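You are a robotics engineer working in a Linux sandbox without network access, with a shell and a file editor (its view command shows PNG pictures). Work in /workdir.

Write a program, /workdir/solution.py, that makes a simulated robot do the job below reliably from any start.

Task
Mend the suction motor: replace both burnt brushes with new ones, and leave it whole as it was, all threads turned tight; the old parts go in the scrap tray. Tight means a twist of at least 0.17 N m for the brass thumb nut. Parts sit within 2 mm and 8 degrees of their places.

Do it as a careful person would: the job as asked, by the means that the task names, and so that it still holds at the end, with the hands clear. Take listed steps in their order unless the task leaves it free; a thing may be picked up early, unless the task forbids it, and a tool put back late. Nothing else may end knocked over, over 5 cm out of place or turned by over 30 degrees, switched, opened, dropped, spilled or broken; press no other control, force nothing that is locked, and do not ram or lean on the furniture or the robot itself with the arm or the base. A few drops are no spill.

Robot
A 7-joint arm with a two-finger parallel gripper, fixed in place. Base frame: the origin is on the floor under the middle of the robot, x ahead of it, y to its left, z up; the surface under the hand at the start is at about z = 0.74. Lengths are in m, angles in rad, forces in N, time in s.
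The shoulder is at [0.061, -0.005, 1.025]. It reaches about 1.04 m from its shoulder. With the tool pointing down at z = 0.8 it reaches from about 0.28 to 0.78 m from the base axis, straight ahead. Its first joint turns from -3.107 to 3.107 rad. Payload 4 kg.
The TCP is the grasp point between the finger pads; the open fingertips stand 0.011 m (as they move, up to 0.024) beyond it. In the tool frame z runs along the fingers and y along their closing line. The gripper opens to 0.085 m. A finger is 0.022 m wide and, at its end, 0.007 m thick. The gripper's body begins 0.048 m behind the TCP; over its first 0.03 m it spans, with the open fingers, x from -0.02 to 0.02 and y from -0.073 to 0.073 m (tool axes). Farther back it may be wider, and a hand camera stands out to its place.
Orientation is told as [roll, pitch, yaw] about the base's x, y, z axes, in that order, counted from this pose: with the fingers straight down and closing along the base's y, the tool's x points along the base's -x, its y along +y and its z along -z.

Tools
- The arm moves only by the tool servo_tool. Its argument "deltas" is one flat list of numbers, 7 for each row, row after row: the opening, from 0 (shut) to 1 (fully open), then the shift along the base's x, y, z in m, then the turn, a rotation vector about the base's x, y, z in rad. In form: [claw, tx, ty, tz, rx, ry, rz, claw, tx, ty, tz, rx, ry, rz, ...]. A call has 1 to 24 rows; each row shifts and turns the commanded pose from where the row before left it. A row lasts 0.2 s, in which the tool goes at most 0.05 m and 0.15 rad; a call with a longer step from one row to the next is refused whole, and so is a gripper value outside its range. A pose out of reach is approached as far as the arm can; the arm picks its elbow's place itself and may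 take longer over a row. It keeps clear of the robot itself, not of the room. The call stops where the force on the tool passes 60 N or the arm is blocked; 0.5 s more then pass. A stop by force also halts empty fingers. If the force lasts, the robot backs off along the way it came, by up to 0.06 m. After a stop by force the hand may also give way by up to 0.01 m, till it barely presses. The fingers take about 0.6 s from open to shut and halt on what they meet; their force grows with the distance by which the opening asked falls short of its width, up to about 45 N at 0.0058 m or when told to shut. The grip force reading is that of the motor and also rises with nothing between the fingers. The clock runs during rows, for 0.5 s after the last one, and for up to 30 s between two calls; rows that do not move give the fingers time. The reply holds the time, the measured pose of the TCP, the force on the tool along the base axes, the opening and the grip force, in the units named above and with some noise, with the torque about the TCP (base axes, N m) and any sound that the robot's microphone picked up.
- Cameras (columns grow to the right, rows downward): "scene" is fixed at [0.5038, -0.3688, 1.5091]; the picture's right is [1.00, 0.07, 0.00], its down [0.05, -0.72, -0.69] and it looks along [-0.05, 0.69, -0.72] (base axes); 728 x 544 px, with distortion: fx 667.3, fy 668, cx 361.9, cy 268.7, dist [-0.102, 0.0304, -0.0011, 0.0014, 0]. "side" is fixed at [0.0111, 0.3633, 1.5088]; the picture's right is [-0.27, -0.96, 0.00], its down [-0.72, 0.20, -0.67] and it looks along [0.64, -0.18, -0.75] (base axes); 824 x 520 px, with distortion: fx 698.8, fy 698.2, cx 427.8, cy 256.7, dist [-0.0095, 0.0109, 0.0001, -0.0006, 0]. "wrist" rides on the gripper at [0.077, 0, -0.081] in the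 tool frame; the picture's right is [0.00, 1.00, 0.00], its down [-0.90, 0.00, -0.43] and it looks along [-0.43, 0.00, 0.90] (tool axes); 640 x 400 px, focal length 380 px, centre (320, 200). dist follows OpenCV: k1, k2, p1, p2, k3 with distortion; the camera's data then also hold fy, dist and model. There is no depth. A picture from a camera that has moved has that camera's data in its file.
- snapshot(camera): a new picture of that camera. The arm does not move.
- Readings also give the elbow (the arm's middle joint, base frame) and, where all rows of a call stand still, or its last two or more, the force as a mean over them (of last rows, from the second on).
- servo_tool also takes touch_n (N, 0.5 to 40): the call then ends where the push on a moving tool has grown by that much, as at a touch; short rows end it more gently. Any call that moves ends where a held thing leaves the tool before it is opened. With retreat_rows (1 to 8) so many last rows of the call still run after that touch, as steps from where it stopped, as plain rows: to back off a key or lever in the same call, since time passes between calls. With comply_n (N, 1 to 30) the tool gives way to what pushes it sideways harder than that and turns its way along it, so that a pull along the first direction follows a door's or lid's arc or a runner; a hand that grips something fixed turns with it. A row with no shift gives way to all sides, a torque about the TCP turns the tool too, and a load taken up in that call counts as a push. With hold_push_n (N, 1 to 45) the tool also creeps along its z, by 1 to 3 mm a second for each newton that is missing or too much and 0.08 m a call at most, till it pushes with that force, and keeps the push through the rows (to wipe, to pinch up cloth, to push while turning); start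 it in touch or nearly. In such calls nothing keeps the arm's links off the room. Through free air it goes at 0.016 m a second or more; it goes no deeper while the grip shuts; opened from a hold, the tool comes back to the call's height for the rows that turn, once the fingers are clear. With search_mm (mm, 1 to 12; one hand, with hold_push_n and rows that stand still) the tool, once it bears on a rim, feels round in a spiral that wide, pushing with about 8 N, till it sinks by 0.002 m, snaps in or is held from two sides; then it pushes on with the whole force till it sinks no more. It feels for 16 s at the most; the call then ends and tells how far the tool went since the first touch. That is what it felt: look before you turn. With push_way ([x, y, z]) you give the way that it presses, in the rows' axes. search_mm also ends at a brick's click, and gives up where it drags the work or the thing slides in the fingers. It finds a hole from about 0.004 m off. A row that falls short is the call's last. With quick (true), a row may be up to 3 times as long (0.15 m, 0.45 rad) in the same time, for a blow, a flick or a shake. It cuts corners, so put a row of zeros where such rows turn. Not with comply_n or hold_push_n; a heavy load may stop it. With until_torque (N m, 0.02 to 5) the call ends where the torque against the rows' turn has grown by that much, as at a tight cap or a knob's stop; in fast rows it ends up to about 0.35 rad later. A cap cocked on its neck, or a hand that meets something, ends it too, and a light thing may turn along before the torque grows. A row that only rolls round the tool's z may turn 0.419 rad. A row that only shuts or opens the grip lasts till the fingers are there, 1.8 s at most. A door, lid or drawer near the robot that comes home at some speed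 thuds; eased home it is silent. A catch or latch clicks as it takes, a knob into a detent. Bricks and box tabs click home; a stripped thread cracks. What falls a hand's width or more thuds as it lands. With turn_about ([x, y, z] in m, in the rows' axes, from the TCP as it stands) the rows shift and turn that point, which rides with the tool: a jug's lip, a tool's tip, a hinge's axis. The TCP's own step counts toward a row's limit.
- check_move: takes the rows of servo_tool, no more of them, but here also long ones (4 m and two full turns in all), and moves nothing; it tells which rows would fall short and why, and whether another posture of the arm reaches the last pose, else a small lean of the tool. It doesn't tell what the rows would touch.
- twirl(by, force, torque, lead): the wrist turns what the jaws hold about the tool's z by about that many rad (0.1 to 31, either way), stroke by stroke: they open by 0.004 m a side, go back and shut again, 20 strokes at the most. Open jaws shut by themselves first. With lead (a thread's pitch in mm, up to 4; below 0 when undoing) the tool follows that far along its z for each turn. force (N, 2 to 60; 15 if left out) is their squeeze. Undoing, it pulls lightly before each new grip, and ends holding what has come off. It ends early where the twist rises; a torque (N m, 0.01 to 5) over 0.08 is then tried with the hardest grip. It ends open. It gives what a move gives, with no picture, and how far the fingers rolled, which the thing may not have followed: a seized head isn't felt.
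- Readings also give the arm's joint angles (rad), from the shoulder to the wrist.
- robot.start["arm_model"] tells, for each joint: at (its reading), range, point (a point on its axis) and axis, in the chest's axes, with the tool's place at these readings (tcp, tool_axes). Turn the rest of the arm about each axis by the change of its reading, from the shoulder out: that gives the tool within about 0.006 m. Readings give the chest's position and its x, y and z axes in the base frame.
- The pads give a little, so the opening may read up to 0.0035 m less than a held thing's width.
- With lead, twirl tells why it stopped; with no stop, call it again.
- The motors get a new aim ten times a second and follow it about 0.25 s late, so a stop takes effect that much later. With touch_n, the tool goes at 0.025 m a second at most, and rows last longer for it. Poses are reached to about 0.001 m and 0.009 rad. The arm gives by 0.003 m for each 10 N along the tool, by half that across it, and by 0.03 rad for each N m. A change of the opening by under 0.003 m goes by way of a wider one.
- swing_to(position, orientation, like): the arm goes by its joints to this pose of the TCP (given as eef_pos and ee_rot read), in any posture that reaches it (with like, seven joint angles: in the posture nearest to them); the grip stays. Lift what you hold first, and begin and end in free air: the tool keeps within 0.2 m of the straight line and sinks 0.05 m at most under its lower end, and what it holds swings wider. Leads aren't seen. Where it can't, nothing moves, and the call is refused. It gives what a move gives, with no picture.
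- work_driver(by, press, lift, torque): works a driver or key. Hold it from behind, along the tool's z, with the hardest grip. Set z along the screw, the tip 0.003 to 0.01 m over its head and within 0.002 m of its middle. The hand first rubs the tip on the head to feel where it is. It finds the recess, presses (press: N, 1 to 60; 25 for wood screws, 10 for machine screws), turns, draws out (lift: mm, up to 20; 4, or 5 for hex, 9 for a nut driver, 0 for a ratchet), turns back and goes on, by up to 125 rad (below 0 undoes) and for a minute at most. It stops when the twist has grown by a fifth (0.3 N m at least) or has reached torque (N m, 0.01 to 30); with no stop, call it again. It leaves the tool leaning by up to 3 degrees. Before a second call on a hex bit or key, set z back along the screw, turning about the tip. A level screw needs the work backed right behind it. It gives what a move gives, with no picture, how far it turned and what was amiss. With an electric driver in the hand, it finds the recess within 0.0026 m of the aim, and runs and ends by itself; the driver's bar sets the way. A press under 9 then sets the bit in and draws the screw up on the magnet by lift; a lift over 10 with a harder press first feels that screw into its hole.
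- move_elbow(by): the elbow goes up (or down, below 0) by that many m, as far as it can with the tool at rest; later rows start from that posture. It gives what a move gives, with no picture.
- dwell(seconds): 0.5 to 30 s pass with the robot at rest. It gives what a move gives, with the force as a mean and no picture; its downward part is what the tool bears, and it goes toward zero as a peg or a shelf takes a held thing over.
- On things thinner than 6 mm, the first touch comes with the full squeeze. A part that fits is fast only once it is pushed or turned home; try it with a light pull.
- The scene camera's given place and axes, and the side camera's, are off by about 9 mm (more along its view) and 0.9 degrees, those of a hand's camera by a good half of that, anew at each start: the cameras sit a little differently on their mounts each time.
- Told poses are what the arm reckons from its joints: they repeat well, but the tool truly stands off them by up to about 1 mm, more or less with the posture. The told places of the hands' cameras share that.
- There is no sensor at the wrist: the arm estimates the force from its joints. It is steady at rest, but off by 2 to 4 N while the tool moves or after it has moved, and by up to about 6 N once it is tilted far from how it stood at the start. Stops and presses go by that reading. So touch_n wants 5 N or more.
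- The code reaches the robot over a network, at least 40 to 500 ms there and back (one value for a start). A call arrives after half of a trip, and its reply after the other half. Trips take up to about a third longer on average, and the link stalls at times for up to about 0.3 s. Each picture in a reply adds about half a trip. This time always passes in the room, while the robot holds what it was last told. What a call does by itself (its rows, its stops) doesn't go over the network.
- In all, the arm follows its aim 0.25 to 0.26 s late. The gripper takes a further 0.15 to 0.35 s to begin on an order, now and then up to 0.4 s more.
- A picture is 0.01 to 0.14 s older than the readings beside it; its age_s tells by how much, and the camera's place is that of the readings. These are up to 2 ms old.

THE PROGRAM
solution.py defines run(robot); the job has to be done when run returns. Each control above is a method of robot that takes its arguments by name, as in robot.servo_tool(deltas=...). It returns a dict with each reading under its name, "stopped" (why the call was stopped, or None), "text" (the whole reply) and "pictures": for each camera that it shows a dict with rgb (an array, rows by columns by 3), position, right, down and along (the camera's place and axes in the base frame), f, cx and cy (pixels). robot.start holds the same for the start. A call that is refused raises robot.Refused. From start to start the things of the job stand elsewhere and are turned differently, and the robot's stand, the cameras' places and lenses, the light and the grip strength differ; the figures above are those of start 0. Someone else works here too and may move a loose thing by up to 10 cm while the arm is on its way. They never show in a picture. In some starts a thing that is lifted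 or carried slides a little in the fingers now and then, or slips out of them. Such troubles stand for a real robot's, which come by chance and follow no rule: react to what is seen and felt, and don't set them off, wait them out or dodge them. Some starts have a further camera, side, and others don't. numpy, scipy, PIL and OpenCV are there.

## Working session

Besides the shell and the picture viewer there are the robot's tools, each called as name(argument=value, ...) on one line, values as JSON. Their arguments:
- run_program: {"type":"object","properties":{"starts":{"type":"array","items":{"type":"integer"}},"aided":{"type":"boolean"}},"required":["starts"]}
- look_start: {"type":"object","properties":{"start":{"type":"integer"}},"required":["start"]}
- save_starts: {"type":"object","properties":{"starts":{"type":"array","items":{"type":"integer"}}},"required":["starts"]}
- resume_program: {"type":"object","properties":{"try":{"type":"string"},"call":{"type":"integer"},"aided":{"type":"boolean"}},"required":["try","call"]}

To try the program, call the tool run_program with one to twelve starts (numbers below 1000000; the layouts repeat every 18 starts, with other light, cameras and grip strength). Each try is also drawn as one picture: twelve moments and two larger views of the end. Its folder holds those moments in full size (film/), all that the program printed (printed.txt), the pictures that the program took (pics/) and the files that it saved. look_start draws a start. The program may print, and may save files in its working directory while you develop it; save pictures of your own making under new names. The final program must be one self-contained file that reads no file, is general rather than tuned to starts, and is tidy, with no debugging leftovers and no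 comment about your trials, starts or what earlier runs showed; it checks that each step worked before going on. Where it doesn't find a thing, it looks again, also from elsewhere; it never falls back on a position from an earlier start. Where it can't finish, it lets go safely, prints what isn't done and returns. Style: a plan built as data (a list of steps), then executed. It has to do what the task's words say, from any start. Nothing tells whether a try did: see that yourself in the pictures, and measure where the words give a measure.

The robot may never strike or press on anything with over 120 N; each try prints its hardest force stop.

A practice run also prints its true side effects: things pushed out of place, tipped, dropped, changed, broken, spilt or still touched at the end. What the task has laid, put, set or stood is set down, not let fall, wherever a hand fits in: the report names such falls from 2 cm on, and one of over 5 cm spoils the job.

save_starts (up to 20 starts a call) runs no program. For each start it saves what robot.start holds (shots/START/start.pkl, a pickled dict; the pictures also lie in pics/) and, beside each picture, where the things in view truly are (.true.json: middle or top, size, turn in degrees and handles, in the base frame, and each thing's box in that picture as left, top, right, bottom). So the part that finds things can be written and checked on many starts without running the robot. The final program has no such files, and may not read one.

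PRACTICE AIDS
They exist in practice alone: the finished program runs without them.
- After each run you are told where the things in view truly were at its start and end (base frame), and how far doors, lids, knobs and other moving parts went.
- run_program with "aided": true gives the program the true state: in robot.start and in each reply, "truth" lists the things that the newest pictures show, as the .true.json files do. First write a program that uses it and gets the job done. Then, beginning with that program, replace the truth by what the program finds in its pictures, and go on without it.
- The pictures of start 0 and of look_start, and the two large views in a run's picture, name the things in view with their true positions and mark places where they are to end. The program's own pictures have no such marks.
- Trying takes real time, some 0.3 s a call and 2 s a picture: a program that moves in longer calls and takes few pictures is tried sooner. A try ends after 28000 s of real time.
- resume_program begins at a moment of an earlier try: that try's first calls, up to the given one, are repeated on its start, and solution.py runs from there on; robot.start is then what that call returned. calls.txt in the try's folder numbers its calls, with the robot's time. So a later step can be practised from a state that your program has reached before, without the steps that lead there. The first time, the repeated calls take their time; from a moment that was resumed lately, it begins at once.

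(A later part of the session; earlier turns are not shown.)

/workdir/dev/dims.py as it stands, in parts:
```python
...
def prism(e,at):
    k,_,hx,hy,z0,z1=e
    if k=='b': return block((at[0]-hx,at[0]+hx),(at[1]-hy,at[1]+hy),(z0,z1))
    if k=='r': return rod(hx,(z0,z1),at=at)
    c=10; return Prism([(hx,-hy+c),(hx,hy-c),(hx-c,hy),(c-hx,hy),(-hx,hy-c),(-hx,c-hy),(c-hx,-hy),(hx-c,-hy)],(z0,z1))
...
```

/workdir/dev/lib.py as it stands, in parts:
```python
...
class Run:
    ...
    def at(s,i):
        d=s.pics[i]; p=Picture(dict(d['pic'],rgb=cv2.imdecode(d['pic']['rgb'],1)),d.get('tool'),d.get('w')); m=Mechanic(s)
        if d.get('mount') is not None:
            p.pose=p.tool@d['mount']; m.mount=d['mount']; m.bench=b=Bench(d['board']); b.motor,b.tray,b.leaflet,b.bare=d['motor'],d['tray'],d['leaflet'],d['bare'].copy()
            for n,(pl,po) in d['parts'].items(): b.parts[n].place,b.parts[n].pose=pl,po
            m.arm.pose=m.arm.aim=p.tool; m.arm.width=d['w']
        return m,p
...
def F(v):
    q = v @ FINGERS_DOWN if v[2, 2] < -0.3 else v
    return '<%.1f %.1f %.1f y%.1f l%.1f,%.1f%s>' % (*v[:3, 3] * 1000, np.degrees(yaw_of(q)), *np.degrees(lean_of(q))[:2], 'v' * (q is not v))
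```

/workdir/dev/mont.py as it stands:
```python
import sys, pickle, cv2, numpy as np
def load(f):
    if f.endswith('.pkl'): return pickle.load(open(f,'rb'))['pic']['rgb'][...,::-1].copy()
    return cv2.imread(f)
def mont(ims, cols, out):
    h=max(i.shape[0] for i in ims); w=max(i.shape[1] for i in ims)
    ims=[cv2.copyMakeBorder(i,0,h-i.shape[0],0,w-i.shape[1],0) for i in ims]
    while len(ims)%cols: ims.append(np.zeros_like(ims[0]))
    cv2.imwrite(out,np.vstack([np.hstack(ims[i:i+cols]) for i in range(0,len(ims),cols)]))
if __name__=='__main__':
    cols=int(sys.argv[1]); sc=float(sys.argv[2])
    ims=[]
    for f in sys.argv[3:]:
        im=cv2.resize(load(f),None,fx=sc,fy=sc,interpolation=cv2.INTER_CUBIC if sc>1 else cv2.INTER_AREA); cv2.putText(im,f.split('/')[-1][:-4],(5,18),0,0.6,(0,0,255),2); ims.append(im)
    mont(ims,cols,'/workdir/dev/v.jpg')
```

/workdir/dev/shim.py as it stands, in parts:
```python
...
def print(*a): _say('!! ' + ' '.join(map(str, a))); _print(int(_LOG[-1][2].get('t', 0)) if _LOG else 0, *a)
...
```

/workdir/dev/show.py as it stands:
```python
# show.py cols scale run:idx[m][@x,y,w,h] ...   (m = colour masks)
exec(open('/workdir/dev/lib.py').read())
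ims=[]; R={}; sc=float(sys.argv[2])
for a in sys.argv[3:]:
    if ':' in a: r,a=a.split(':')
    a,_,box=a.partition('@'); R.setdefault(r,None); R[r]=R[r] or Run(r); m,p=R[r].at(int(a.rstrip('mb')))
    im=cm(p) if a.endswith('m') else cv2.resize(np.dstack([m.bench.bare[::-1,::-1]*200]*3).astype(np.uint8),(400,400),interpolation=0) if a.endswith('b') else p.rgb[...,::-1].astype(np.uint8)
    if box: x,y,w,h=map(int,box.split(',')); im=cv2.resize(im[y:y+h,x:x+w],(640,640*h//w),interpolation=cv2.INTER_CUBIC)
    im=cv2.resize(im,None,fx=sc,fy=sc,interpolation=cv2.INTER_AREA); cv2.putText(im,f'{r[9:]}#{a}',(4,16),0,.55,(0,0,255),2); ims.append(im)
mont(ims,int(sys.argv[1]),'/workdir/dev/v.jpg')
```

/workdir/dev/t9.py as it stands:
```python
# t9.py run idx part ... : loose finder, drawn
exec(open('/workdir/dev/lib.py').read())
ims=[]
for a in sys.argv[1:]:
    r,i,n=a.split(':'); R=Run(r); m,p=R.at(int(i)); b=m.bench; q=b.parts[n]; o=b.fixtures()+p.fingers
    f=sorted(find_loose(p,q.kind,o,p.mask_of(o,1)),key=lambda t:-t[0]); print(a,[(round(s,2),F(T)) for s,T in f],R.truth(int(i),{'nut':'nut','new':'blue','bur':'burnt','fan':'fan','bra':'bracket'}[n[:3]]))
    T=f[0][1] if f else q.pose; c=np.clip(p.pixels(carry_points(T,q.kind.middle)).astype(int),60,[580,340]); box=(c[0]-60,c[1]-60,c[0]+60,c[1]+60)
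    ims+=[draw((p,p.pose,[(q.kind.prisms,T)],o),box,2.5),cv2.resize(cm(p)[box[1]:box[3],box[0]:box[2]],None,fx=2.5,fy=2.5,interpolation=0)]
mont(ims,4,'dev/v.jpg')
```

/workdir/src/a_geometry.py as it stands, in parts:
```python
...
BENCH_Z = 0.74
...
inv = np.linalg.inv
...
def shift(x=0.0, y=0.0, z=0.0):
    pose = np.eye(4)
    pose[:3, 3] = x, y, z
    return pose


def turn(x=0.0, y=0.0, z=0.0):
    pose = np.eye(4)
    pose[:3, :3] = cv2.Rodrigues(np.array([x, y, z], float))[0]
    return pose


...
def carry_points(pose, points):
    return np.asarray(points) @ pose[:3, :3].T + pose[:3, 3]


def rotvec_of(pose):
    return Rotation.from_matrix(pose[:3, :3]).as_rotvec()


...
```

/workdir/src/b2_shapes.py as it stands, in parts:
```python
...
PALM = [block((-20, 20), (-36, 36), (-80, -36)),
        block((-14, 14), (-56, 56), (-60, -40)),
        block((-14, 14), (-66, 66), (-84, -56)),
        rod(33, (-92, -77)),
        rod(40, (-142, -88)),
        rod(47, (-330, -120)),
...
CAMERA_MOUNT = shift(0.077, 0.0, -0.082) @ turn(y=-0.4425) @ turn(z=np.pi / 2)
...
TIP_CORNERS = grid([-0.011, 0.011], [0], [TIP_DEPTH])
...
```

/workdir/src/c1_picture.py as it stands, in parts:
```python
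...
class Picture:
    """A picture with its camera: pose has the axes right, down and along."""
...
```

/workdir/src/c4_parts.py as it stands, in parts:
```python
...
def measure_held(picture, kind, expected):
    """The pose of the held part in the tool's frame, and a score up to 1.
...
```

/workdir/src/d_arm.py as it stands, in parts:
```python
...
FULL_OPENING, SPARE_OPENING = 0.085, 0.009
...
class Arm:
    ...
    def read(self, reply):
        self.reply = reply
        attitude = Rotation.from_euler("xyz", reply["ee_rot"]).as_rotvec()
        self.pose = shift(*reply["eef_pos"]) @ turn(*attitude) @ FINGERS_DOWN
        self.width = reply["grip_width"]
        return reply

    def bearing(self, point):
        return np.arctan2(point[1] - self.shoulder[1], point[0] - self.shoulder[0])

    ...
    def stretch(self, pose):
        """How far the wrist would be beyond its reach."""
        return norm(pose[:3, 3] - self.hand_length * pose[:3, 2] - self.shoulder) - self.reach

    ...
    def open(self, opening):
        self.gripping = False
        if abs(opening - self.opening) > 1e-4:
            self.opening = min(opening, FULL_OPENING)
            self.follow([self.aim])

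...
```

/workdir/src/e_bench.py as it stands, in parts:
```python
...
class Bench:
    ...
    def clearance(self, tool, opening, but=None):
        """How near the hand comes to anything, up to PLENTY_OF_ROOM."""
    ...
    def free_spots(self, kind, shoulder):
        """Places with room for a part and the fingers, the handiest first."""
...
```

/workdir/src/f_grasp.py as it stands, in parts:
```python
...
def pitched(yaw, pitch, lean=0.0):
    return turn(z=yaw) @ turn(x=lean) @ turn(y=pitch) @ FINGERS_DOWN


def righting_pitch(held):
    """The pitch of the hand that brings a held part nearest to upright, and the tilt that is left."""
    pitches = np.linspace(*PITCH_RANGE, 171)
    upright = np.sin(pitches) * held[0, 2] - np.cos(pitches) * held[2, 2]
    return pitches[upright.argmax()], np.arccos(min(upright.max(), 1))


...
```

run_program(starts=[32,33,36,37,27,34,35,25], aided=true)

```text
start 32: the program ran to its end; ended at 437 s after 184 calls; force stops 0; side effects: none; picture: runs/018_start32/film.png
truly, at the start (base frame, m): blue carbon brush middle [0.57, 0.485, 0.748], turned 28.0 degrees; blue carbon brush middle [0.569, 0.417, 0.748], turned 153.0 degrees; end bracket middle [0.641, 0.344, 0.86], turned -45.0 degrees; brass thumb nut middle [0.674, 0.377, 0.869], turned -45.0 degrees; brass thumb nut middle [0.609, 0.312, 0.869], turned -45.0 degrees; white cooling fan middle [0.641, 0.344, 0.883], turned -45.0 degrees; burnt brush middle [0.664, 0.321, 0.842], turned -45.0 degrees; burnt brush middle [0.618, 0.368, 0.842], turned 135.0 degrees; scrap top [0.718, 0.241, 0.744], turned -134.0 degrees
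truly, at the end (base frame, m): blue carbon brush middle [0.57, 0.485, 0.748], turned 28.0 degrees; blue carbon brush middle [0.569, 0.417, 0.748], turned 153.0 degrees; end bracket middle [0.45, 0.327, 0.749], turned -23.0 degrees; brass thumb nut middle [0.606, 0.2, 0.754], turned -20.0 degrees; brass thumb nut middle [0.516, 0.392, 0.754], turned 0.0 degrees; white cooling fan middle [0.54, 0.242, 0.752], turned -36.0 degrees; burnt brush middle [0.664, 0.321, 0.842], turned -45.0 degrees; burnt brush middle [0.618, 0.367, 0.842], turned 135.0 degrees; scrap top [0.718, 0.241, 0.744], turned -134.0 degrees; suction motor middle [0.648, 0.351, 0.818], turned -45.0 degrees; scrap tray middle [0.718, 0.241, 0.754], turned -134.0 degrees; valet caddy middle [0.355, 0.624, 0.756], turned -45.0 degrees
397 Trouble with 'lift the end bracket off': the part is not where it was set down
404 Trouble with 'lift the end bracket off': the part is no longer where it was
411 Trouble with 'lift the end bracket off': the part is no longer where it was
418 Trouble with 'lift the end bracket off': the part is no longer where it was
426 Trouble with 'lift the end bracket off': the part is no longer where it was
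433 Trouble with 'lift the end bracket off': the part is no longer where it was
436 Not done: lift the end bracket off; lay the first burnt brush in the scrap tray; lay the second burnt brush in the scrap tray; fit the first new brush, its carbon toward the shaft; fit the second new brush, its carbon toward the shaft; put the end bracket back; screw the first thumb nut tight; screw the second thumb nut tight; push the fan home

start 33: the program ran to its end; ended at 783 s after 345 calls; force stops 0; side effects: mo nut0 is still touched; picture: runs/018_start33/film.png
truly, at the start (base frame, m): blue carbon brush middle [0.492, 0.504, 0.748], turned -58.0 degrees; blue carbon brush middle [0.384, 0.487, 0.748], turned -134.0 degrees; end bracket middle [0.571, 0.415, 0.86], turned -45.0 degrees; brass thumb nut middle [0.603, 0.448, 0.869], turned -45.0 degrees; brass thumb nut middle [0.538, 0.383, 0.869], turned -45.0 degrees; white cooling fan middle [0.571, 0.415, 0.883], turned -45.0 degrees; burnt brush middle [0.594, 0.392, 0.842], turned -45.0 degrees; burnt brush middle [0.548, 0.438, 0.842], turned 135.0 degrees; scrap top [0.74, 0.323, 0.744], turned -45.0 degrees; suction motor middle [0.577, 0.422, 0.818], turned -45.0 degrees
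truly, at the end (base frame, m): blue carbon brush middle [0.592, 0.393, 0.842], turned -46.0 degrees; blue carbon brush middle [0.549, 0.437, 0.842], turned 134.0 degrees; end bracket middle [0.57, 0.415, 0.86], turned -46.0 degrees; brass thumb nut middle [0.658, 0.222, 0.77], turned -12.0 degrees; brass thumb nut middle [0.537, 0.383, 0.869], turned -109.0 degrees; white cooling fan middle [0.469, 0.313, 0.752], turned -55.0 degrees; burnt brush middle [0.731, 0.336, 0.752], turned 44.0 degrees; burnt brush middle [0.756, 0.313, 0.752], turned -135.0 degrees; scrap top [0.74, 0.323, 0.744], turned -45.0 degrees; scrap tray middle [0.74, 0.323, 0.754], turned -45.0 degrees; suction motor middle [0.577, 0.422, 0.818], turned -46.0 degrees; motor leaflet middle [0.724, 0.61, 0.873], turned -46.0 degrees
781 Trouble with 'screw the second thumb nut tight': there is no free spot on the bench
781 Trouble with 'screw the second thumb nut tight': there is no free spot on the bench
781 Trouble with 'screw the second thumb nut tight': there is no free spot on the bench
781 Trouble with 'screw the second thumb nut tight': there is no free spot on the bench
781 Trouble with 'screw the second thumb nut tight': there is no free spot on the bench
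781 Trouble with 'screw the second thumb nut tight': there is no free spot on the bench
781 Trouble with 'let go safely': there is no free spot on the bench
781 Trouble with 'let go safely': there is no free spot on the bench
781 Trouble with 'let go safely': there is no free spot on the bench
781 Trouble with 'let go safely': there is no free spot on the bench
781 Trouble with 'let go safely': there is no free spot on the bench
781 Trouble with 'let go safely': there is no free spot on the bench
781 Not done: screw the second thumb nut tight; push the fan home

start 36: the program ran to its end; ended at 366 s after 185 calls; force stops 0; side effects: none; picture: runs/018_start36/film.png
truly, at the start (base frame, m): blue carbon brush middle [0.425, 0.28, 0.748], turned 95.0 degrees; blue carbon brush middle [0.483, 0.317, 0.748], turned -92.0 degrees; end bracket middle [0.535, 0.238, 0.86], turned -45.0 degrees; brass thumb nut middle [0.568, 0.271, 0.869], turned -45.0 degrees; brass thumb nut middle [0.503, 0.206, 0.869], turned -45.0 degrees; white cooling fan middle [0.535, 0.238, 0.883], turned -45.0 degrees; burnt brush middle [0.558, 0.215, 0.842], turned -45.0 degrees; burnt brush middle [0.512, 0.261, 0.842], turned 135.0 degrees; scrap top [0.705, 0.147, 0.744], turned -45.0 degrees; suction motor middle [0.542, 0.245, 0.818], turned -45.0 degrees; scrap tray middle [0.705, 0.147, 0.754], turned -45.0 degrees
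truly, at the end (base frame, m): blue carbon brush middle [0.425, 0.28, 0.748], turned 95.0 degrees; blue carbon brush middle [0.483, 0.317, 0.748], turned -92.0 degrees; end bracket middle [0.331, 0.239, 0.749], turned -21.0 degrees; brass thumb nut middle [0.499, 0.101, 0.754], turned -31.0 degrees; brass thumb nut middle [0.589, 0.119, 0.754], turned -27.0 degrees; white cooling fan middle [0.434, 0.137, 0.752], turned -39.0 degrees; burnt brush middle [0.558, 0.216, 0.842], turned -45.0 degrees; burnt brush middle [0.512, 0.261, 0.842], turned 135.0 degrees; scrap top [0.705, 0.147, 0.744], turned -45.0 degrees; suction motor middle [0.542, 0.245, 0.818], turned -45.0 degrees; valet caddy middle [0.249, 0.518, 0.756], turned -45.0 degrees
336 Trouble with 'lift the end bracket off': the part is not where it was set down
342 Trouble with 'lift the end bracket off': the part is no longer where it was
347 Trouble with 'lift the end bracket off': the part is no longer where it was
352 Trouble with 'lift the end bracket off': the part is no longer where it was
357 Trouble with 'lift the end bracket off': the part is no longer where it was
363 Trouble with 'lift the end bracket off': the part is no longer where it was
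365 Not done: lift the end bracket off; lay the first burnt brush in the scrap tray; lay the second burnt brush in the scrap tray; fit the first new brush, its carbon toward the shaft; fit the second new brush, its carbon toward the shaft; put the end bracket back; screw the first thumb nut tight; screw the second thumb nut tight; push the fan home

start 37: the program ran to its end; ended at 382 s after 184 calls; force stops 0; side effects: none; picture: runs/018_start37/film.png
truly, at the start (base frame, m): blue carbon brush middle [0.429, 0.473, 0.748], turned -146.0 degrees; blue carbon brush middle [0.405, 0.391, 0.748], turned 6.0 degrees; end bracket middle [0.465, 0.309, 0.86], turned -45.0 degrees; brass thumb nut middle [0.497, 0.342, 0.869], turned -45.0 degrees; brass thumb nut middle [0.432, 0.277, 0.869], turned -45.0 degrees; white cooling fan middle [0.465, 0.309, 0.883], turned -45.0 degrees; burnt brush middle [0.488, 0.286, 0.842], turned -45.0 degrees; burnt brush middle [0.441, 0.332, 0.842], turned 135.0 degrees; scrap top [0.634, 0.217, 0.744], turned -45.0 degrees; scrap tray middle [0.634, 0.217, 0.754], turned -45.0 degrees
truly, at the end (base frame, m): blue carbon brush middle [0.429, 0.473, 0.748], turned -146.0 degrees; blue carbon brush middle [0.405, 0.391, 0.748], turned 6.0 degrees; end bracket middle [0.488, 0.075, 0.749], turned -82.0 degrees; brass thumb nut middle [0.506, 0.177, 0.754], turned -33.0 degrees; brass thumb nut middle [0.351, 0.369, 0.754], turned -2.0 degrees; white cooling fan middle [0.363, 0.207, 0.752], turned -57.0 degrees; burnt brush middle [0.487, 0.286, 0.842], turned -45.0 degrees; burnt brush middle [0.441, 0.332, 0.842], turned 135.0 degrees; scrap top [0.634, 0.217, 0.744], turned -45.0 degrees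; suction motor middle [0.471, 0.316, 0.818], turned -45.0 degrees; scrap tray middle [0.634, 0.217, 0.754], turned -45.0 degrees
350 Trouble with 'lift the end bracket off': the part is not where it was set down
356 Trouble with 'lift the end bracket off': the part is no longer where it was
361 Trouble with 'lift the end bracket off': the part is no longer where it was
367 Trouble with 'lift the end bracket off': the part is no longer where it was
373 Trouble with 'lift the end bracket off': the part is no longer where it was
378 Trouble with 'lift the end bracket off': the part is no longer where it was
381 Not done: lift the end bracket off; lay the first burnt brush in the scrap tray; lay the second burnt brush in the scrap tray; fit the first new brush, its carbon toward the shaft; fit the second new brush, its carbon toward the shaft; put the end bracket back; screw the first thumb nut tight; screw the second thumb nut tight; push the fan home

start 27: the program ran to its end; ended at 882 s after 424 calls; force stops 0; side effects: none; picture: runs/018_start27/film.png
truly, at the start (base frame, m): blue carbon brush middle [0.436, 0.327, 0.748], turned 17.0 degrees; blue carbon brush middle [0.58, 0.149, 0.748], turned 27.0 degrees; end bracket middle [0.535, 0.238, 0.86], turned -45.0 degrees; brass thumb nut middle [0.568, 0.271, 0.869], turned -45.0 degrees; brass thumb nut middle [0.503, 0.206, 0.869], turned -45.0 degrees; white cooling fan middle [0.535, 0.238, 0.883], turned -45.0 degrees; burnt brush middle [0.558, 0.215, 0.842], turned -45.0 degrees; burnt brush middle [0.512, 0.261, 0.842], turned 135.0 degrees; scrap top [0.705, 0.146, 0.744], turned -45.0 degrees
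truly, at the end (base frame, m): blue carbon brush middle [0.514, 0.262, 0.842], turned 134.0 degrees; blue carbon brush middle [0.557, 0.217, 0.842], turned -46.0 degrees; end bracket middle [0.535, 0.239, 0.86], turned 134.0 degrees; brass thumb nut middle [0.568, 0.271, 0.869], turned -111.0 degrees; brass thumb nut middle [0.502, 0.207, 0.869], turned -45.0 degrees; white cooling fan middle [0.535, 0.239, 0.883], turned -87.0 degrees; burnt brush middle [0.694, 0.159, 0.752], turned 44.0 degrees; burnt brush middle [0.719, 0.135, 0.752], turned -134.0 degrees; scrap top [0.705, 0.146, 0.744], turned -45.0 degrees; suction motor middle [0.542, 0.246, 0.818], turned -46.0 degrees; motor leaflet middle [0.726, 0.38, 0.873], turned -48.0 degrees; scrap tray middle [0.705, 0.146, 0.754], turned -45.0 degrees
881 Done: both brushes are replaced and the motor is whole again.

start 34: the program ran to its end; ended at 892 s after 423 calls; force stops 0; side effects: none; picture: runs/018_start34/film.png
truly, at the start (base frame, m): blue carbon brush middle [0.566, 0.503, 0.748], turned 141.0 degrees; blue carbon brush middle [0.469, 0.311, 0.748], turned -147.0 degrees; end bracket middle [0.571, 0.344, 0.86], turned -45.0 degrees; brass thumb nut middle [0.603, 0.377, 0.869], turned -45.0 degrees; brass thumb nut middle [0.538, 0.312, 0.869], turned -45.0 degrees; white cooling fan middle [0.571, 0.344, 0.883], turned -45.0 degrees; burnt brush middle [0.594, 0.321, 0.842], turned -45.0 degrees; burnt brush middle [0.548, 0.368, 0.842], turned 135.0 degrees; scrap top [0.74, 0.253, 0.744], turned -45.0 degrees; suction motor middle [0.577, 0.351, 0.818], turned -45.0 degrees; scrap tray middle [0.74, 0.253, 0.754], turned -45.0 degrees
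truly, at the end (base frame, m): blue carbon brush middle [0.592, 0.323, 0.842], turned -46.0 degrees; blue carbon brush middle [0.549, 0.368, 0.842], turned 134.0 degrees; end bracket middle [0.571, 0.346, 0.86], turned -46.0 degrees; brass thumb nut middle [0.604, 0.377, 0.869], turned 148.0 degrees; brass thumb nut middle [0.538, 0.313, 0.869], turned -145.0 degrees; white cooling fan middle [0.571, 0.345, 0.883], turned -120.0 degrees; burnt brush middle [0.754, 0.241, 0.752], turned 46.0 degrees; burnt brush middle [0.73, 0.266, 0.752], turned -134.0 degrees; scrap top [0.74, 0.253, 0.744], turned -45.0 degrees; suction motor middle [0.577, 0.352, 0.818], turned -46.0 degrees; motor leaflet middle [0.743, 0.517, 0.873], turned -45.0 degrees; scrap tray middle [0.74, 0.253, 0.754], turned -45.0 degrees
891 Done: both brushes are replaced and the motor is whole again.

start 35: the program ran to its end; ended at 381 s after 184 calls; force stops 0; side effects: none; picture: runs/018_start35/film.png
truly, at the start (base frame, m): blue carbon brush middle [0.507, 0.151, 0.748], turned -121.0 degrees; blue carbon brush middle [0.564, 0.452, 0.748], turned -49.0 degrees; end bracket middle [0.5, 0.344, 0.86], turned -45.0 degrees; brass thumb nut middle [0.532, 0.377, 0.869], turned -45.0 degrees; brass thumb nut middle [0.467, 0.312, 0.869], turned -45.0 degrees; white cooling fan middle [0.5, 0.344, 0.883], turned -45.0 degrees; burnt brush middle [0.523, 0.321, 0.842], turned -45.0 degrees; burnt brush middle [0.477, 0.368, 0.842], turned 135.0 degrees; scrap top [0.67, 0.253, 0.744], turned -45.0 degrees
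truly, at the end (base frame, m): blue carbon brush middle [0.507, 0.151, 0.748], turned -121.0 degrees; blue carbon brush middle [0.564, 0.452, 0.748], turned -49.0 degrees; end bracket middle [0.309, 0.369, 0.749], turned -36.0 degrees; brass thumb nut middle [0.548, 0.218, 0.754], turned -114.0 degrees; brass thumb nut middle [0.411, 0.254, 0.754], turned -16.0 degrees; white cooling fan middle [0.398, 0.441, 0.752], turned -10.0 degrees; burnt brush middle [0.523, 0.322, 0.842], turned -45.0 degrees; burnt brush middle [0.477, 0.367, 0.842], turned 135.0 degrees; scrap top [0.67, 0.253, 0.744], turned -45.0 degrees; suction motor middle [0.507, 0.351, 0.818], turned -45.0 degrees; valet caddy middle [0.213, 0.624, 0.756], turned -45.0 degrees; motor leaflet middle [0.656, 0.534, 0.873], turned -45.0 degrees
349 Trouble with 'lift the end bracket off': the part is not where it was set down
354 Trouble with 'lift the end bracket off': the part is no longer where it was
361 Trouble with 'lift the end bracket off': the part is no longer where it was
367 Trouble with 'lift the end bracket off': the part is no longer where it was
372 Trouble with 'lift the end bracket off': the part is no longer where it was
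377 Trouble with 'lift the end bracket off': the part is no longer where it was
380 Not done: lift the end bracket off; lay the first burnt brush in the scrap tray; lay the second burnt brush in the scrap tray; fit the first new brush, its carbon toward the shaft; fit the second new brush, its carbon toward the shaft; put the end bracket back; screw the first thumb nut tight; screw the second thumb nut tight; push the fan home

start 25: the program ran to its end; ended at 1001 s after 407 calls; force stops 0; side effects: none; picture: runs/018_start25/film.png
truly, at the start (base frame, m): blue carbon brush middle [0.562, 0.138, 0.748], turned -17.0 degrees; blue carbon brush middle [0.392, 0.362, 0.748], turned -14.0 degrees; end bracket middle [0.606, 0.309, 0.86], turned -45.0 degrees; brass thumb nut middle [0.638, 0.342, 0.869], turned -45.0 degrees; brass thumb nut middle [0.573, 0.277, 0.869], turned -45.0 degrees; white cooling fan middle [0.606, 0.309, 0.883], turned -45.0 degrees; burnt brush middle [0.629, 0.286, 0.842], turned -45.0 degrees; burnt brush middle [0.583, 0.332, 0.842], turned 135.0 degrees; scrap top [0.776, 0.217, 0.744], turned -45.0 degrees; valet caddy middle [0.319, 0.588, 0.756], turned -45.0 degrees
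truly, at the end (base frame, m): blue carbon brush middle [0.584, 0.332, 0.842], turned 134.0 degrees; blue carbon brush middle [0.628, 0.287, 0.842], turned -46.0 degrees; end bracket middle [0.606, 0.31, 0.86], turned 134.0 degrees; brass thumb nut middle [0.639, 0.342, 0.869], turned -98.0 degrees; brass thumb nut middle [0.573, 0.278, 0.869], turned -117.0 degrees; white cooling fan middle [0.606, 0.31, 0.883], turned -97.0 degrees; burnt brush middle [0.786, 0.206, 0.752], turned 47.0 degrees; burnt brush middle [0.765, 0.231, 0.752], turned -134.0 degrees; scrap top [0.776, 0.217, 0.744], turned -45.0 degrees; suction motor middle [0.612, 0.316, 0.818], turned -46.0 degrees; motor leaflet middle [0.778, 0.465, 0.873], turned -43.0 degrees; scrap tray middle [0.776, 0.217, 0.754], turned -45.0 degrees
1001 Done: both brushes are replaced and the motor is whole again.
```

```bash
cd /workdir && for s in 32 36 37 35; do grep -B2 -A7 "not where it was set" runs/018_start$s/trace.txt | grep "pic#\|find_loose" | cut -c1-150; done; grep -c resync runs/018_*/trace.txt; python3 dev/t9.py '018_start32:22:bracket' '018_start36:22:bracket' '018_start37:22:bracket' '018_start35:22:bracket' | cut -c1-200
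```

```text
 397.9 pic#22 call 158 park w=36.0 elbow 1.31
 397.9 find_loose  -> 0.41 <426.7 189.9 740.0 y0.1 l0.0,0.0> 0.57 <449.3 326.8 740.0 y150.8 l0.0,0.0> 0.35 <380.3 252.8 763.6 y105.9 l25.4,7.2v>
 401.8 pic#23 call 161 find w=36.0 elbow 1.36
 401.8 find_loose  -> 0.87 <449.3 327.0 740.0 y156.3 l0.0,0.0>
 404.4 pic#24 call 163 pick_up w=36.0 elbow 1.31
 404.4 find_loose  -> 0.40 <427.9 188.9 740.0 y179.7 l0.0,0.0> 0.56 <450.1 327.3 740.0 y-29.7 l0.0,0.0> 0.36 <379.1 252.1 763.6 y106.0 l25.4,7.3v>
 408.4 pic#25 call 166 find w=36.0 elbow 1.36
 336.2 pic#22 call 158 park w=36.0 elbow 1.39
 336.2 find_loose  -> 0.36 <313.1 110.7 763.6 y-0.0 l-0.0,-26.4v> 0.52 <330.9 238.3 740.0 y165.2 l0.0,0.0>
 339.2 pic#23 call 161 find w=36.0 elbow 1.43
 339.2 find_loose  -> 0.88 <331.4 238.2 740.0 y-21.5 l0.0,0.0>
 342.3 pic#24 call 164 pick_up w=36.0 elbow 1.39
 342.3 find_loose  -> 0.37 <313.0 111.0 763.6 y0.1 l0.0,-26.4v> 0.52 <330.8 238.3 740.0 y-15.0 l0.0,0.0>
 345.3 pic#25 call 167 find w=36.0 elbow 1.43
 350.2 pic#22 call 158 park w=35.5 elbow 1.37
 350.2 find_loose  -> 0.47 <592.3 23.3 763.6 y105.2 l25.5,6.9v> 0.41 <385.4 37.5 763.6 y-120.3 l-22.8,13.3v> 0.58 <488.6 75.6 740.0 y103.5 l0.0,0.0>
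 353.7 pic#23 call 161 find w=35.5 elbow 1.42
 353.7 find_loose  -> 0.89 <488.7 75.8 740.0 y-81.4 l0.0,0.0> 0.47 <365.7 192.8 763.6 y-45.7 l-18.9,-18.5v>
 356.0 pic#24 call 163 pick_up w=35.5 elbow 1.37
 356.0 find_loose  -> 0.46 <591.5 23.1 763.6 y105.0 l25.5,6.8v> 0.43 <374.5 42.2 763.6 y60.1 l22.9,-13.2v> 0.56 <488.3 75.6 740.0 y-76.0 l0.0,0.0>
 359.3 pic#25 call 166 find w=35.5 elbow 1.41
 349.5 pic#22 call 158 park w=36.1 elbow 1.36
 349.5 find_loose  -> 0.47 <402.5 428.4 763.6 y-104.9 l-25.6,6.8v> 0.65 <308.2 369.0 740.0 y148.4 l0.0,0.0> 0.48 <210.8 283.7 763.6 y75.3 l25.6,-6.7v>
 352.7 pic#23 call 161 find w=36.1 elbow 1.41
 352.7 find_loose  -> 0.38 <396.1 437.3 763.6 y-121.1 l-22.6,13.7v> 0.89 <308.7 369.7 740.0 y-35.1 l0.0,0.0>
 354.9 pic#24 call 163 pick_up w=36.1 elbow 1.36
 354.9 find_loose  -> 0.49 <402.0 431.4 763.6 y-89.5 l-26.4,-0.2v> 0.65 <308.3 369.3 740.0 y148.3 l0.0,0.0> 0.48 <210.9 283.6 763.6 y74.6 l25.5,-7.0v>
 358.8 pic#25 call 166 find w=36.1 elbow 1.41
runs/018_start25/trace.txt:7
runs/018_start27/trace.txt:1
runs/018_start32/trace.txt:0
runs/018_start33/trace.txt:7
runs/018_start34/trace.txt:4
runs/018_start35/trace.txt:0
runs/018_start36/trace.txt:0
runs/018_start37/trace.txt:0
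018_start32:22:bracket [(np.float64(0.57), '<449.3 326.8 740.0 y150.8 l0.0,0.0>'), (np.float64(0.41), '<426.7 189.9 740.0 y0.1 l0.0,0.0>'), (np.float64(0.35), '<380.3 252.8 763.6 y105.9 l25.4,7.2v>')]
018_start36:22:bracket [(np.float64(0.52), '<330.9 238.3 740.0 y165.2 l0.0,0.0>'), (np.float64(0.36), '<313.1 110.7 763.6 y-0.0 l-0.0,-26.4v>')] [([0.331, 0.239, 0.749], -21.0, 0)]
018_start37:22:bracket [(np.float64(0.58), '<488.6 75.6 740.0 y103.5 l0.0,0.0>'), (np.float64(0.47), '<592.3 23.3 763.6 y105.2 l25.5,6.9v>'), (np.float64(0.41), '<385.4 37.5 763.6 y-120.3 l-22.8,13.3v
018_start35:22:bracket [(np.float64(0.65), '<308.2 369.0 740.0 y148.4 l0.0,0.0>'), (np.float64(0.48), '<210.8 283.7 763.6 y75.3 l25.6,-6.7v>'), (np.float64(0.47), '<402.5 428.4 763.6 y-104.9 l-25.6,6.
```

```bash
cd /workdir && python3 dev/show.py 2 0.9 018_start32:22 22m 018_start37:22 22m
```

```text
(no output)
```

View /workdir/dev/v.jpg

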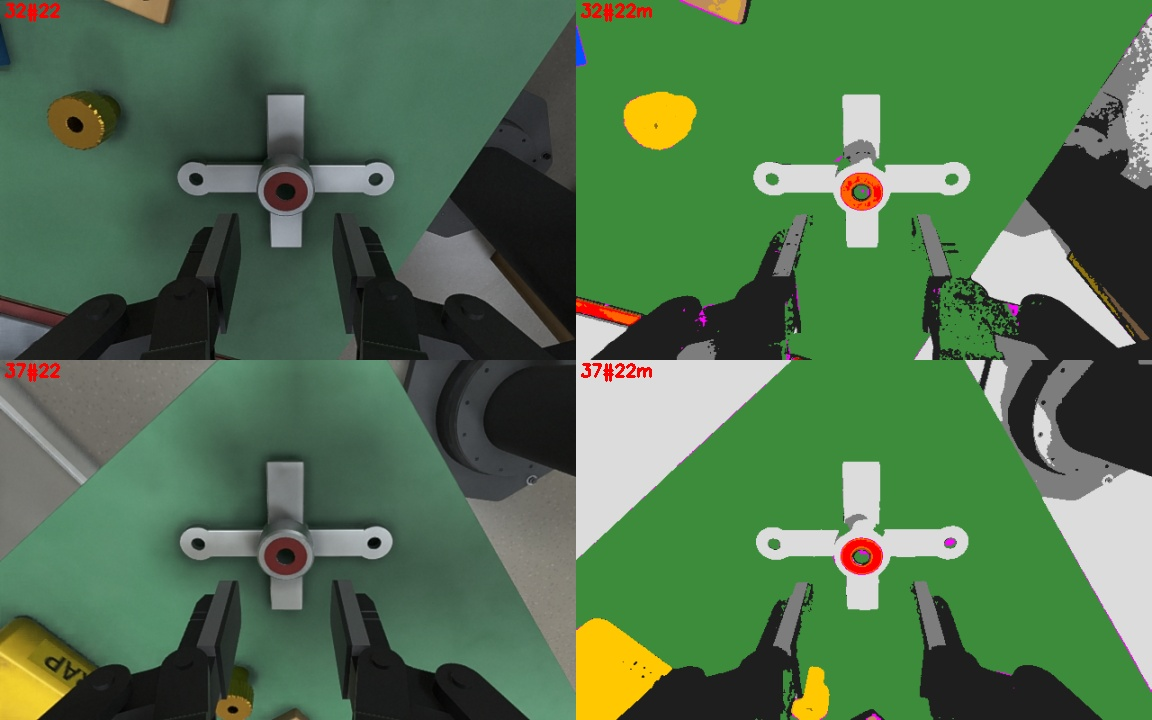

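```bash
cd /workdir && sed -n '/== screw the first/,$p' runs/018_start33/trace.txt | cut -c1-230 | head -62; grep -h resync runs/018_start{25,34}/trace.txt | cut -c1-150
```

```text
 571.0 == screw the first thumb nut tight
 575.6 pic#47 call 269 find w=35.9 elbow 1.31
 575.6 find_loose  -> 0.84 <451.7 475.2 740.0 y-3.5 l0.0,0.0>
 575.6 choose_grasp  -> <451.7 475.2 779.0 y-153.5 l0.0,0.0v> 0.0226
 583.6 pic#48 call 273 pick_up w=31.8 elbow 1.28
 583.6 find_loose  -> 0.93 <451.6 475.6 740.0 y-0.8 l0.0,0.0>
 583.6 choose_grasp  -> <451.6 475.6 779.0 y-150.8 l0.0,0.0v> 0.0226
 587.5 feel <451.6 475.6 779.0 y-150.8 l0.0,0.0v><451.1 475.6 778.9 y-151.0 l0.1,-0.1v>  -> True
 590.5 pic#49 call 278 pick_up w=22.9 elbow 1.27
 590.5 measure_held  -> <0.1 0.0 39.4 y-150.0 l-0.0,-0.1v> 0.89
 597.1 pic#50 call 282 put_in w=22.9 elbow 1.31
 597.1 measure_held  -> <-0.0 0.0 39.6 y-150.0 l-0.1,0.0v> 0.92
 597.1 measure_motor  -> <570.9 415.2 739.9 y-44.8 l0.0,0.0> 0.87
 602.5 feel <538.4 382.5 892.5 y135.2 l0.0,-0.0v><538.2 382.6 901.3 y135.2 l-0.1,0.1v> stopped in row 12: the force on the tool changed b -> False
 721.7 twirl <538.6 382.7 894.6 y177.5 l0.1,0.3v> fingers rolled: 3.019 stopped: the twist at the wrist rose to the torquethe twist at the wrist rose to the torque asked for -> the twist at the wrist rose to the torque asked for
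 749.2 twirl <537.8 382.8 894.6 y-66.9 l0.1,0.0v> fingers rolled: 0.035 stopped: the twist at the wrist rose to the torquethe twist at the wrist rose to the torque asked for -> the twist at the wrist rose to the torque asked for
 753.9 pic#51 call 327 fit w=31.1 elbow 1.30
 753.9 measure_motor  -> <570.1 415.3 739.8 y-45.6 l0.0,0.0> 0.89
 753.9 is_seated  -> True
 753.9 == screw the second thumb nut tight
 757.5 pic#52 call 330 find w=31.1 elbow 1.30
 757.5 find_loose  -> 0.87 <611.4 284.7 740.0 y-0.8 l0.0,0.0>
 757.5 choose_grasp  -> <611.4 284.7 779.0 y-150.8 l0.0,0.0v> 0.0226
 760.2 pic#53 call 332 pick_up w=31.1 elbow 1.27
 760.2 find_loose  -> 0.90 <645.0 241.0 746.3 y-60.3 l63.2,36.1>
 760.2 choose_grasp  -> <658.7 216.9 769.4 y-60.3 l21.7,12.4v> 0.0226
 767.9 pic#54 call 336 pick_up w=31.1 elbow 1.18
 767.9 find_loose  -> 0.90 <650.9 233.0 746.3 y-56.8 l60.9,39.9>
 767.9 choose_grasp  -> <666.1 209.8 769.4 y-56.8 l20.9,13.7v> 0.0226
 774.6 pic#55 call 340 pick_up w=31.1 elbow 1.16
 774.6 find_loose  -> 0.87 <650.9 232.6 746.3 y-56.4 l60.6,40.3>
 774.6 choose_grasp  -> <666.2 209.6 769.4 y-56.4 l20.8,13.8v> 0.0226
 778.6 feel <666.2 209.6 769.4 y-56.4 l20.8,13.8v><666.7 209.1 769.2 y-56.2 l20.7,13.7v>  -> True
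 781.8 pic#56 call 345 pick_up w=21.8 elbow 1.15
 781.8 measure_held  -> <16.2 0.0 32.5 y0.0 l-0.0,47.1v> 0.95
 781.8 !! Trouble with 'screw the second thumb nut tight': there is no free spot on the bench
 781.8 !! Trouble with 'screw the second thumb nut tight': there is no free spot on the bench
 781.8 !! Trouble with 'screw the second thumb nut tight': there is no free spot on the bench
 781.8 !! Trouble with 'screw the second thumb nut tight': there is no free spot on the bench
 781.8 !! Trouble with 'screw the second thumb nut tight': there is no free spot on the bench
 781.8 !! Trouble with 'screw the second thumb nut tight': there is no free spot on the bench
 781.8 == let go safely
 781.8 !! Trouble with 'let go safely': there is no free spot on the bench
 781.8 !! Trouble with 'let go safely': there is no free spot on the bench
 781.8 !! Trouble with 'let go safely': there is no free spot on the bench
 781.8 !! Trouble with 'let go safely': there is no free spot on the bench
 781.8 !! Trouble with 'let go safely': there is no free spot on the bench
 781.8 !! Trouble with 'let go safely': there is no free spot on the bench
 781.8 !! Not done: screw the second thumb nut tight; push the fan home
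 643.6    resync in wind_back call 287 <574.1 276.1 898.7 y-8.5 l0.4,0.1v> <575.3 276.0 898.5 y-8.5 l0.5,0.0v>
 748.5    resync in wind_back call 315 <572.1 277.4 895.4 y-65.6 l0.6,0.1v> <572.7 276.6 895.3 y-65.2 l0.7,0.1v>
 765.7    resync in wind_back call 319 <572.6 277.2 895.6 y-151.6 l0.5,0.4v> <572.9 277.7 896.6 y-151.6 l0.6,0.3v>
 792.4    resync in move call 336 <639.9 340.8 925.9 y134.2 l0.0,0.1v> <640.0 340.9 928.2 y134.1 l0.2,-0.2v>
 793.5    resync in move call 337 <639.9 340.8 925.9 y134.2 l0.0,0.1v> <639.4 340.8 923.2 y134.1 l-0.1,0.1v>
 822.2    resync in wind_back call 347 <639.4 340.7 900.8 y-6.3 l0.1,0.0v> <640.0 339.5 900.2 y-6.1 l0.3,-0.3v>
 962.6    resync in wind_back call 382 <638.6 341.9 896.6 y-149.4 l0.5,-0.1v> <639.0 341.8 896.9 y-149.8 l0.6,-0.1v>
 381.2    resync in move call 171 <753.8 241.6 788.2 y-134.3 l0.4,-1.3v> <754.6 242.1 790.1 y-134.4 l0.3,-1.6v>
 563.8    resync in wind_back call 303 <538.4 312.1 900.1 y-3.6 l0.4,0.2v> <540.0 311.7 899.9 y-3.7 l0.2,0.2v>
 663.7    resync in wind_back call 331 <537.6 312.5 896.0 y-101.0 l0.5,0.5v> <537.4 312.6 896.5 y-100.6 l0.4,0.5v>
 718.5    resync in wind_back call 360 <604.0 376.7 901.1 y-2.1 l0.6,0.4v> <605.0 376.3 900.9 y-1.9 l0.6,0.7v>
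```

```bash
cd /workdir && cat > /tmp/q.py <<'E'
exec(open('/workdir/dev/lib.py').read())
for r in ('018_start25','018_start34'):
    R=Run(r); M=[]
    for i,d in enumerate(R.pics):
        if 'tool' in d:
            p=Picture(dict(d['pic'],rgb=np.zeros((2,2,3)))); m=inv(d['tool'])@p.pose; M.append(np.r_[m[:3,3]*1000,rotvec_of(inv(CAMERA_MOUNT)@m)*1000])
    M=np.array(M); print({k:v for k,v in d['pic'].items() if k!='rgb'}); print(np.median(M,0),M.std(0),abs(M-np.median(M,0)).max(0))
R=Run('018_start33'); m,p=R.at(56); q=m.bench.parts['nut 2']; q.pose,_=measure_held(p,q.kind,q.pose); print(F(q.pose),np.degrees(righting_pitch(q.pose)))
arm,bench,part=m.arm,m.bench,q; kind,pitch=q.kind,righting_pitch(q.pose)[0]
for spot in list(bench.free_spots(kind,arm.shoulder))[:3]:
    for wrist in (-2.1,-0.6,1.1):
            tool = pitched(arm.bearing(spot) + np.pi + wrist, pitch)
            lowest = min(carry_points(tool @ part.pose, kind.corners)[:, 2].min(),
                         carry_points(tool, TIP_CORNERS)[:, 2].min() - 0.001)
            tool = shift(*spot - [*carry_points(tool @ part.pose, kind.middle)[:2], lowest]) @ tool
            print(F(tool),arm.stretch(tool), bench.clearance(tool, arm.width + SPARE_OPENING),[round(carry_points(tool, prism.corners)[:, 2].min()-BENCH_Z,3) for prism in PALM])
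E
python3 /tmp/q.py
```

```text
{'position': array([0.66, 0.25, 1.01]), 'right': array([-0.72, -0.69,  0.  ]), 'down': array([-0.63,  0.65,  0.42]), 'along': array([-0.29,  0.3 , -0.91]), 'f': 379.9, 'cx': 320.0, 'cy': 200.0, 'age_s': 0.026}
[ 77.5    0.19 -82.5   -2.55  -0.53   0.58] [0.73 0.54 0.38 0.97 1.32 1.38] [2.48 1.26 1.73 3.48 4.5  7.85]
{'position': array([0.62, 0.29, 1.01]), 'right': array([-0.72, -0.69, -0.  ]), 'down': array([-0.63,  0.65,  0.42]), 'along': array([-0.29,  0.3 , -0.91]), 'f': 379.9, 'cx': 320.0, 'cy': 200.0, 'age_s': 0.043}
[ 76.68  -0.53 -82.34  -1.93  -0.95  -0.37] [0.6  0.46 0.42 1.4  1.31 0.83] [1.58 1.46 1.9  4.02 3.3  2.36]
<16.2 0.0 32.5 y0.0 l-0.0,47.1v> [-47.     0.12]
<473.2 475.4 774.0 y109.7 l44.3,15.8v> -0.17465312536190714 -0.00894440882204348 [np.float64(0.044), np.float64(0.051), np.float64(0.062), np.float64(0.062), np.float64(0.065), np.float64(0.081), np.float64(0.108), np.float64(0.004), np.float64(0.056)]
<481.1 490.8 774.0 y-164.4 l-12.7,45.3v> 0.11391651497518507 -0.004340035950077148 [np.float64(0.044), np.float64(0.051), np.float64(0.062), np.float64(0.062), np.float64(0.065), np.float64(0.081), np.float64(0.108), np.float64(0.004), np.float64(0.056)]
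<463.8 499.0 774.0 y-67.0 l-43.3,-18.4v> 0.044113303872243104 0.0042122737285267275 [np.float64(0.044), np.float64(0.051), np.float64(0.062), np.float64(0.062), np.float64(0.065), np.float64(0.081), np.float64(0.108), np.float64(0.004), np.float64(0.056)]
<461.2 463.4 774.0 y109.8 l44.2,15.9v> -0.1902679865918574 -0.0043205267088846505 [np.float64(0.044), np.float64(0.051), np.float64(0.062), np.float64(0.062), np.float64(0.065), np.float64(0.081), np.float64(0.108), np.float64(0.004), np.float64(0.056)]
<469.1 478.8 774.0 y-164.2 l-12.8,45.2v> 0.09725319937744104 -0.003726428328720222 [np.float64(0.044), np.float64(0.051), np.float64(0.062), np.float64(0.062), np.float64(0.065), np.float64(0.081), np.float64(0.108), np.float64(0.004), np.float64(0.056)]
<451.8 487.0 774.0 y-66.8 l-43.2,-18.5v> 0.027897977039889388 0.0042122737285267275 [np.float64(0.044), np.float64(0.051), np.float64(0.062), np.float64(0.062), np.float64(0.065), np.float64(0.081), np.float64(0.108), np.float64(0.004), np.float64(0.056)]
<624.3 282.6 774.0 y87.3 l46.9,-2.2v> -0.1734918957083188 0.0042122737285267275 [np.float64(0.044), np.float64(0.051), np.float64(0.062), np.float64(0.062), np.float64(0.065), np.float64(0.081), np.float64(0.108), np.float64(0.004), np.float64(0.056)]
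<637.5 293.9 774.0 y173.2 l5.5,46.7v> 0.11515289997400491 -0.013952795286379802 [np.float64(0.044), np.float64(0.051), np.float64(0.062), np.float64(0.062), np.float64(0.065), np.float64(0.081), np.float64(0.108), np.float64(0.004), np.float64(0.056)]
<624.7 308.0 774.0 y-89.4 l-47.0,-0.5v> 0.04531724902657108 -0.01919458052745538 [np.float64(0.044), np.float64(0.051), np.float64(0.062), np.float64(0.062), np.float64(0.065), np.float64(0.081), np.float64(0.108), np.float64(0.004), np.float64(0.056)]
```

```bash
cd /workdir && cat > /tmp/q.py <<'E'
exec(open('/workdir/dev/lib.py').read())
for r in ('018_start25',):
    R=Run(r); M=[]; P=[]
    for i,d in enumerate(R.pics):
        if 'tool' in d:
            p=Picture(dict(d['pic'],rgb=np.zeros((2,2,3)))); m=inv(d['tool'])@p.pose; M.append(np.r_[m[:3,3],rotvec_of(m)]); P.append((d,p))
    M=np.median(M,0); M=shift(*M[:3])@turn(*M[3:]); L={c:(n,k,o) for n,k,o,c in R.log}
    for d,p in P[1:40]:
        n,k,o=L[d['call']-1]; dd=np.reshape(k.get('deltas',[0]*7),(-1,7))
        print(d['call'],len(dd),(dd[-1,1:4]*1000).round(0),dd[-1,6].round(2),'creep',(((p.pose@inv(M))-d['tool'])[:3,3]*1000).round(1))
E
python3 /tmp/q.py
```

```text
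6 14 [-3.  2. -1.] 0.13 creep [ 0.9 -1.4  0.1]
8 3 [  8.  -8. -33.] 0.0 creep [ 0.7 -1.3 -0.1]
10 23 [ 0. -0.  0.] -0.14 creep [0.2 0.  0.1]
12 3 [ 8. -8. 33.] -0.0 creep [ 0.6 -0.1  0.3]
16 1 [  0.  -0. -16.] -0.0 creep [ 0.3 -0.1  0.2]
21 11 [0. 0. 2.] 0.0 creep [ 0.1 -0.1 -0.1]
24 4 [-24.  25.   0.] 0.11 creep [-0.  -0.1 -0.5]
29 3 [ 0.  0. 15.] 0.0 creep [ 0.2 -0.3 -0.1]
34 1 [  0.   0. -30.] 0.0 creep [ 0.4 -0.   0.1]
76 10 [0. 0. 2.] -0.0 creep [ 1.4 -1.1  0.2]
79 7 [-8. -8.  0.] -0.14 creep [ 0.9 -1.   0.4]
84 3 [ 0.  0. 15.] -0.0 creep [ 0.5 -1.4 -0.1]
89 1 [ -0.   0. -30.] 0.0 creep [0.4 0.1 0. ]
131 10 [0. 0. 2.] 0.0 creep [ 1.3 -1.1 -0.4]
134 5 [  4. -30.  -0.] -0.13 creep [ 1.7 -2.1  0. ]
139 3 [ 0.  0. 15.] 0.0 creep [ 0.2  0.1 -0.3]
144 1 [  0.   0. -42.] 0.0 creep [0.4 0.2 1. ]
149 21 [0. 0. 2.] 0.0 creep [ 0.5 -0.2 -0.2]
152 5 [-36.  -8.   0.] 0.06 creep [ 0.5 -0.2 -0.1]
158 3 [ 0.  0. 15.] -0.0 creep [ 0.3 -0.1 -0.3]
163 2 [ -0.   0. -29.] -0.0 creep [ 0.4 -0.3 -0.2]
168 7 [0. 0. 2.] 0.0 creep [0.4 0.1 0.3]
171 8 [20. -8. -0.] 0.13 creep [-0.1 -0.8 -0.3]
177 3 [-0. -0. 15.] -0.0 creep [ 0.3 -0.9 -0.1]
181 2 [ -0.   0. -29.] -0.0 creep [ 0.  -0.5  0. ]
186 7 [0. 0. 2.] -0.0 creep [ 0.5 -0.1  0.3]
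189 8 [ 26. -14.  -0.] 0.13 creep [ 0.  -0.7 -0.3]
195 3 [-0.  0. 15.] 0.0 creep [ 0.7 -1.2  1.6]
198 5 [-31.  16.  16.] 0.04 creep [ 0.7 -0.5 -0.2]
202 4 [ -0.   0. -36.] 0.0 creep [ 0.1 -0.7 -0.1]
207 3 [0. 0. 7.] 0.0 creep [ 0.1 -0.1 -0.1]
211 2 [ -0.   0. -35.] -0.0 creep [-0.  -0.5  0.1]
216 1 [ 0.  0. 15.] -0.0 creep [ 0.4 -0.   0.4]
219 2 [-12.  12.  40.] 0.03 creep [ 0.4 -0.1 -0.3]
223 4 [  0.  -0. -36.] 0.0 creep [-0.3 -0.2  0.3]
228 3 [0. 0. 7.] 0.0 creep [ 0.1 -0.2  0.1]
232 2 [  0.  -0. -35.] 0.0 creep [ 0.4 -0.9 -0.3]
237 1 [ 0.  0. 15.] -0.0 creep [ 1.3 -0.7  0.3]
240 4 [-38. -18.  -0.] -0.04 creep [ 0.9 -0.9 -0.1]
```

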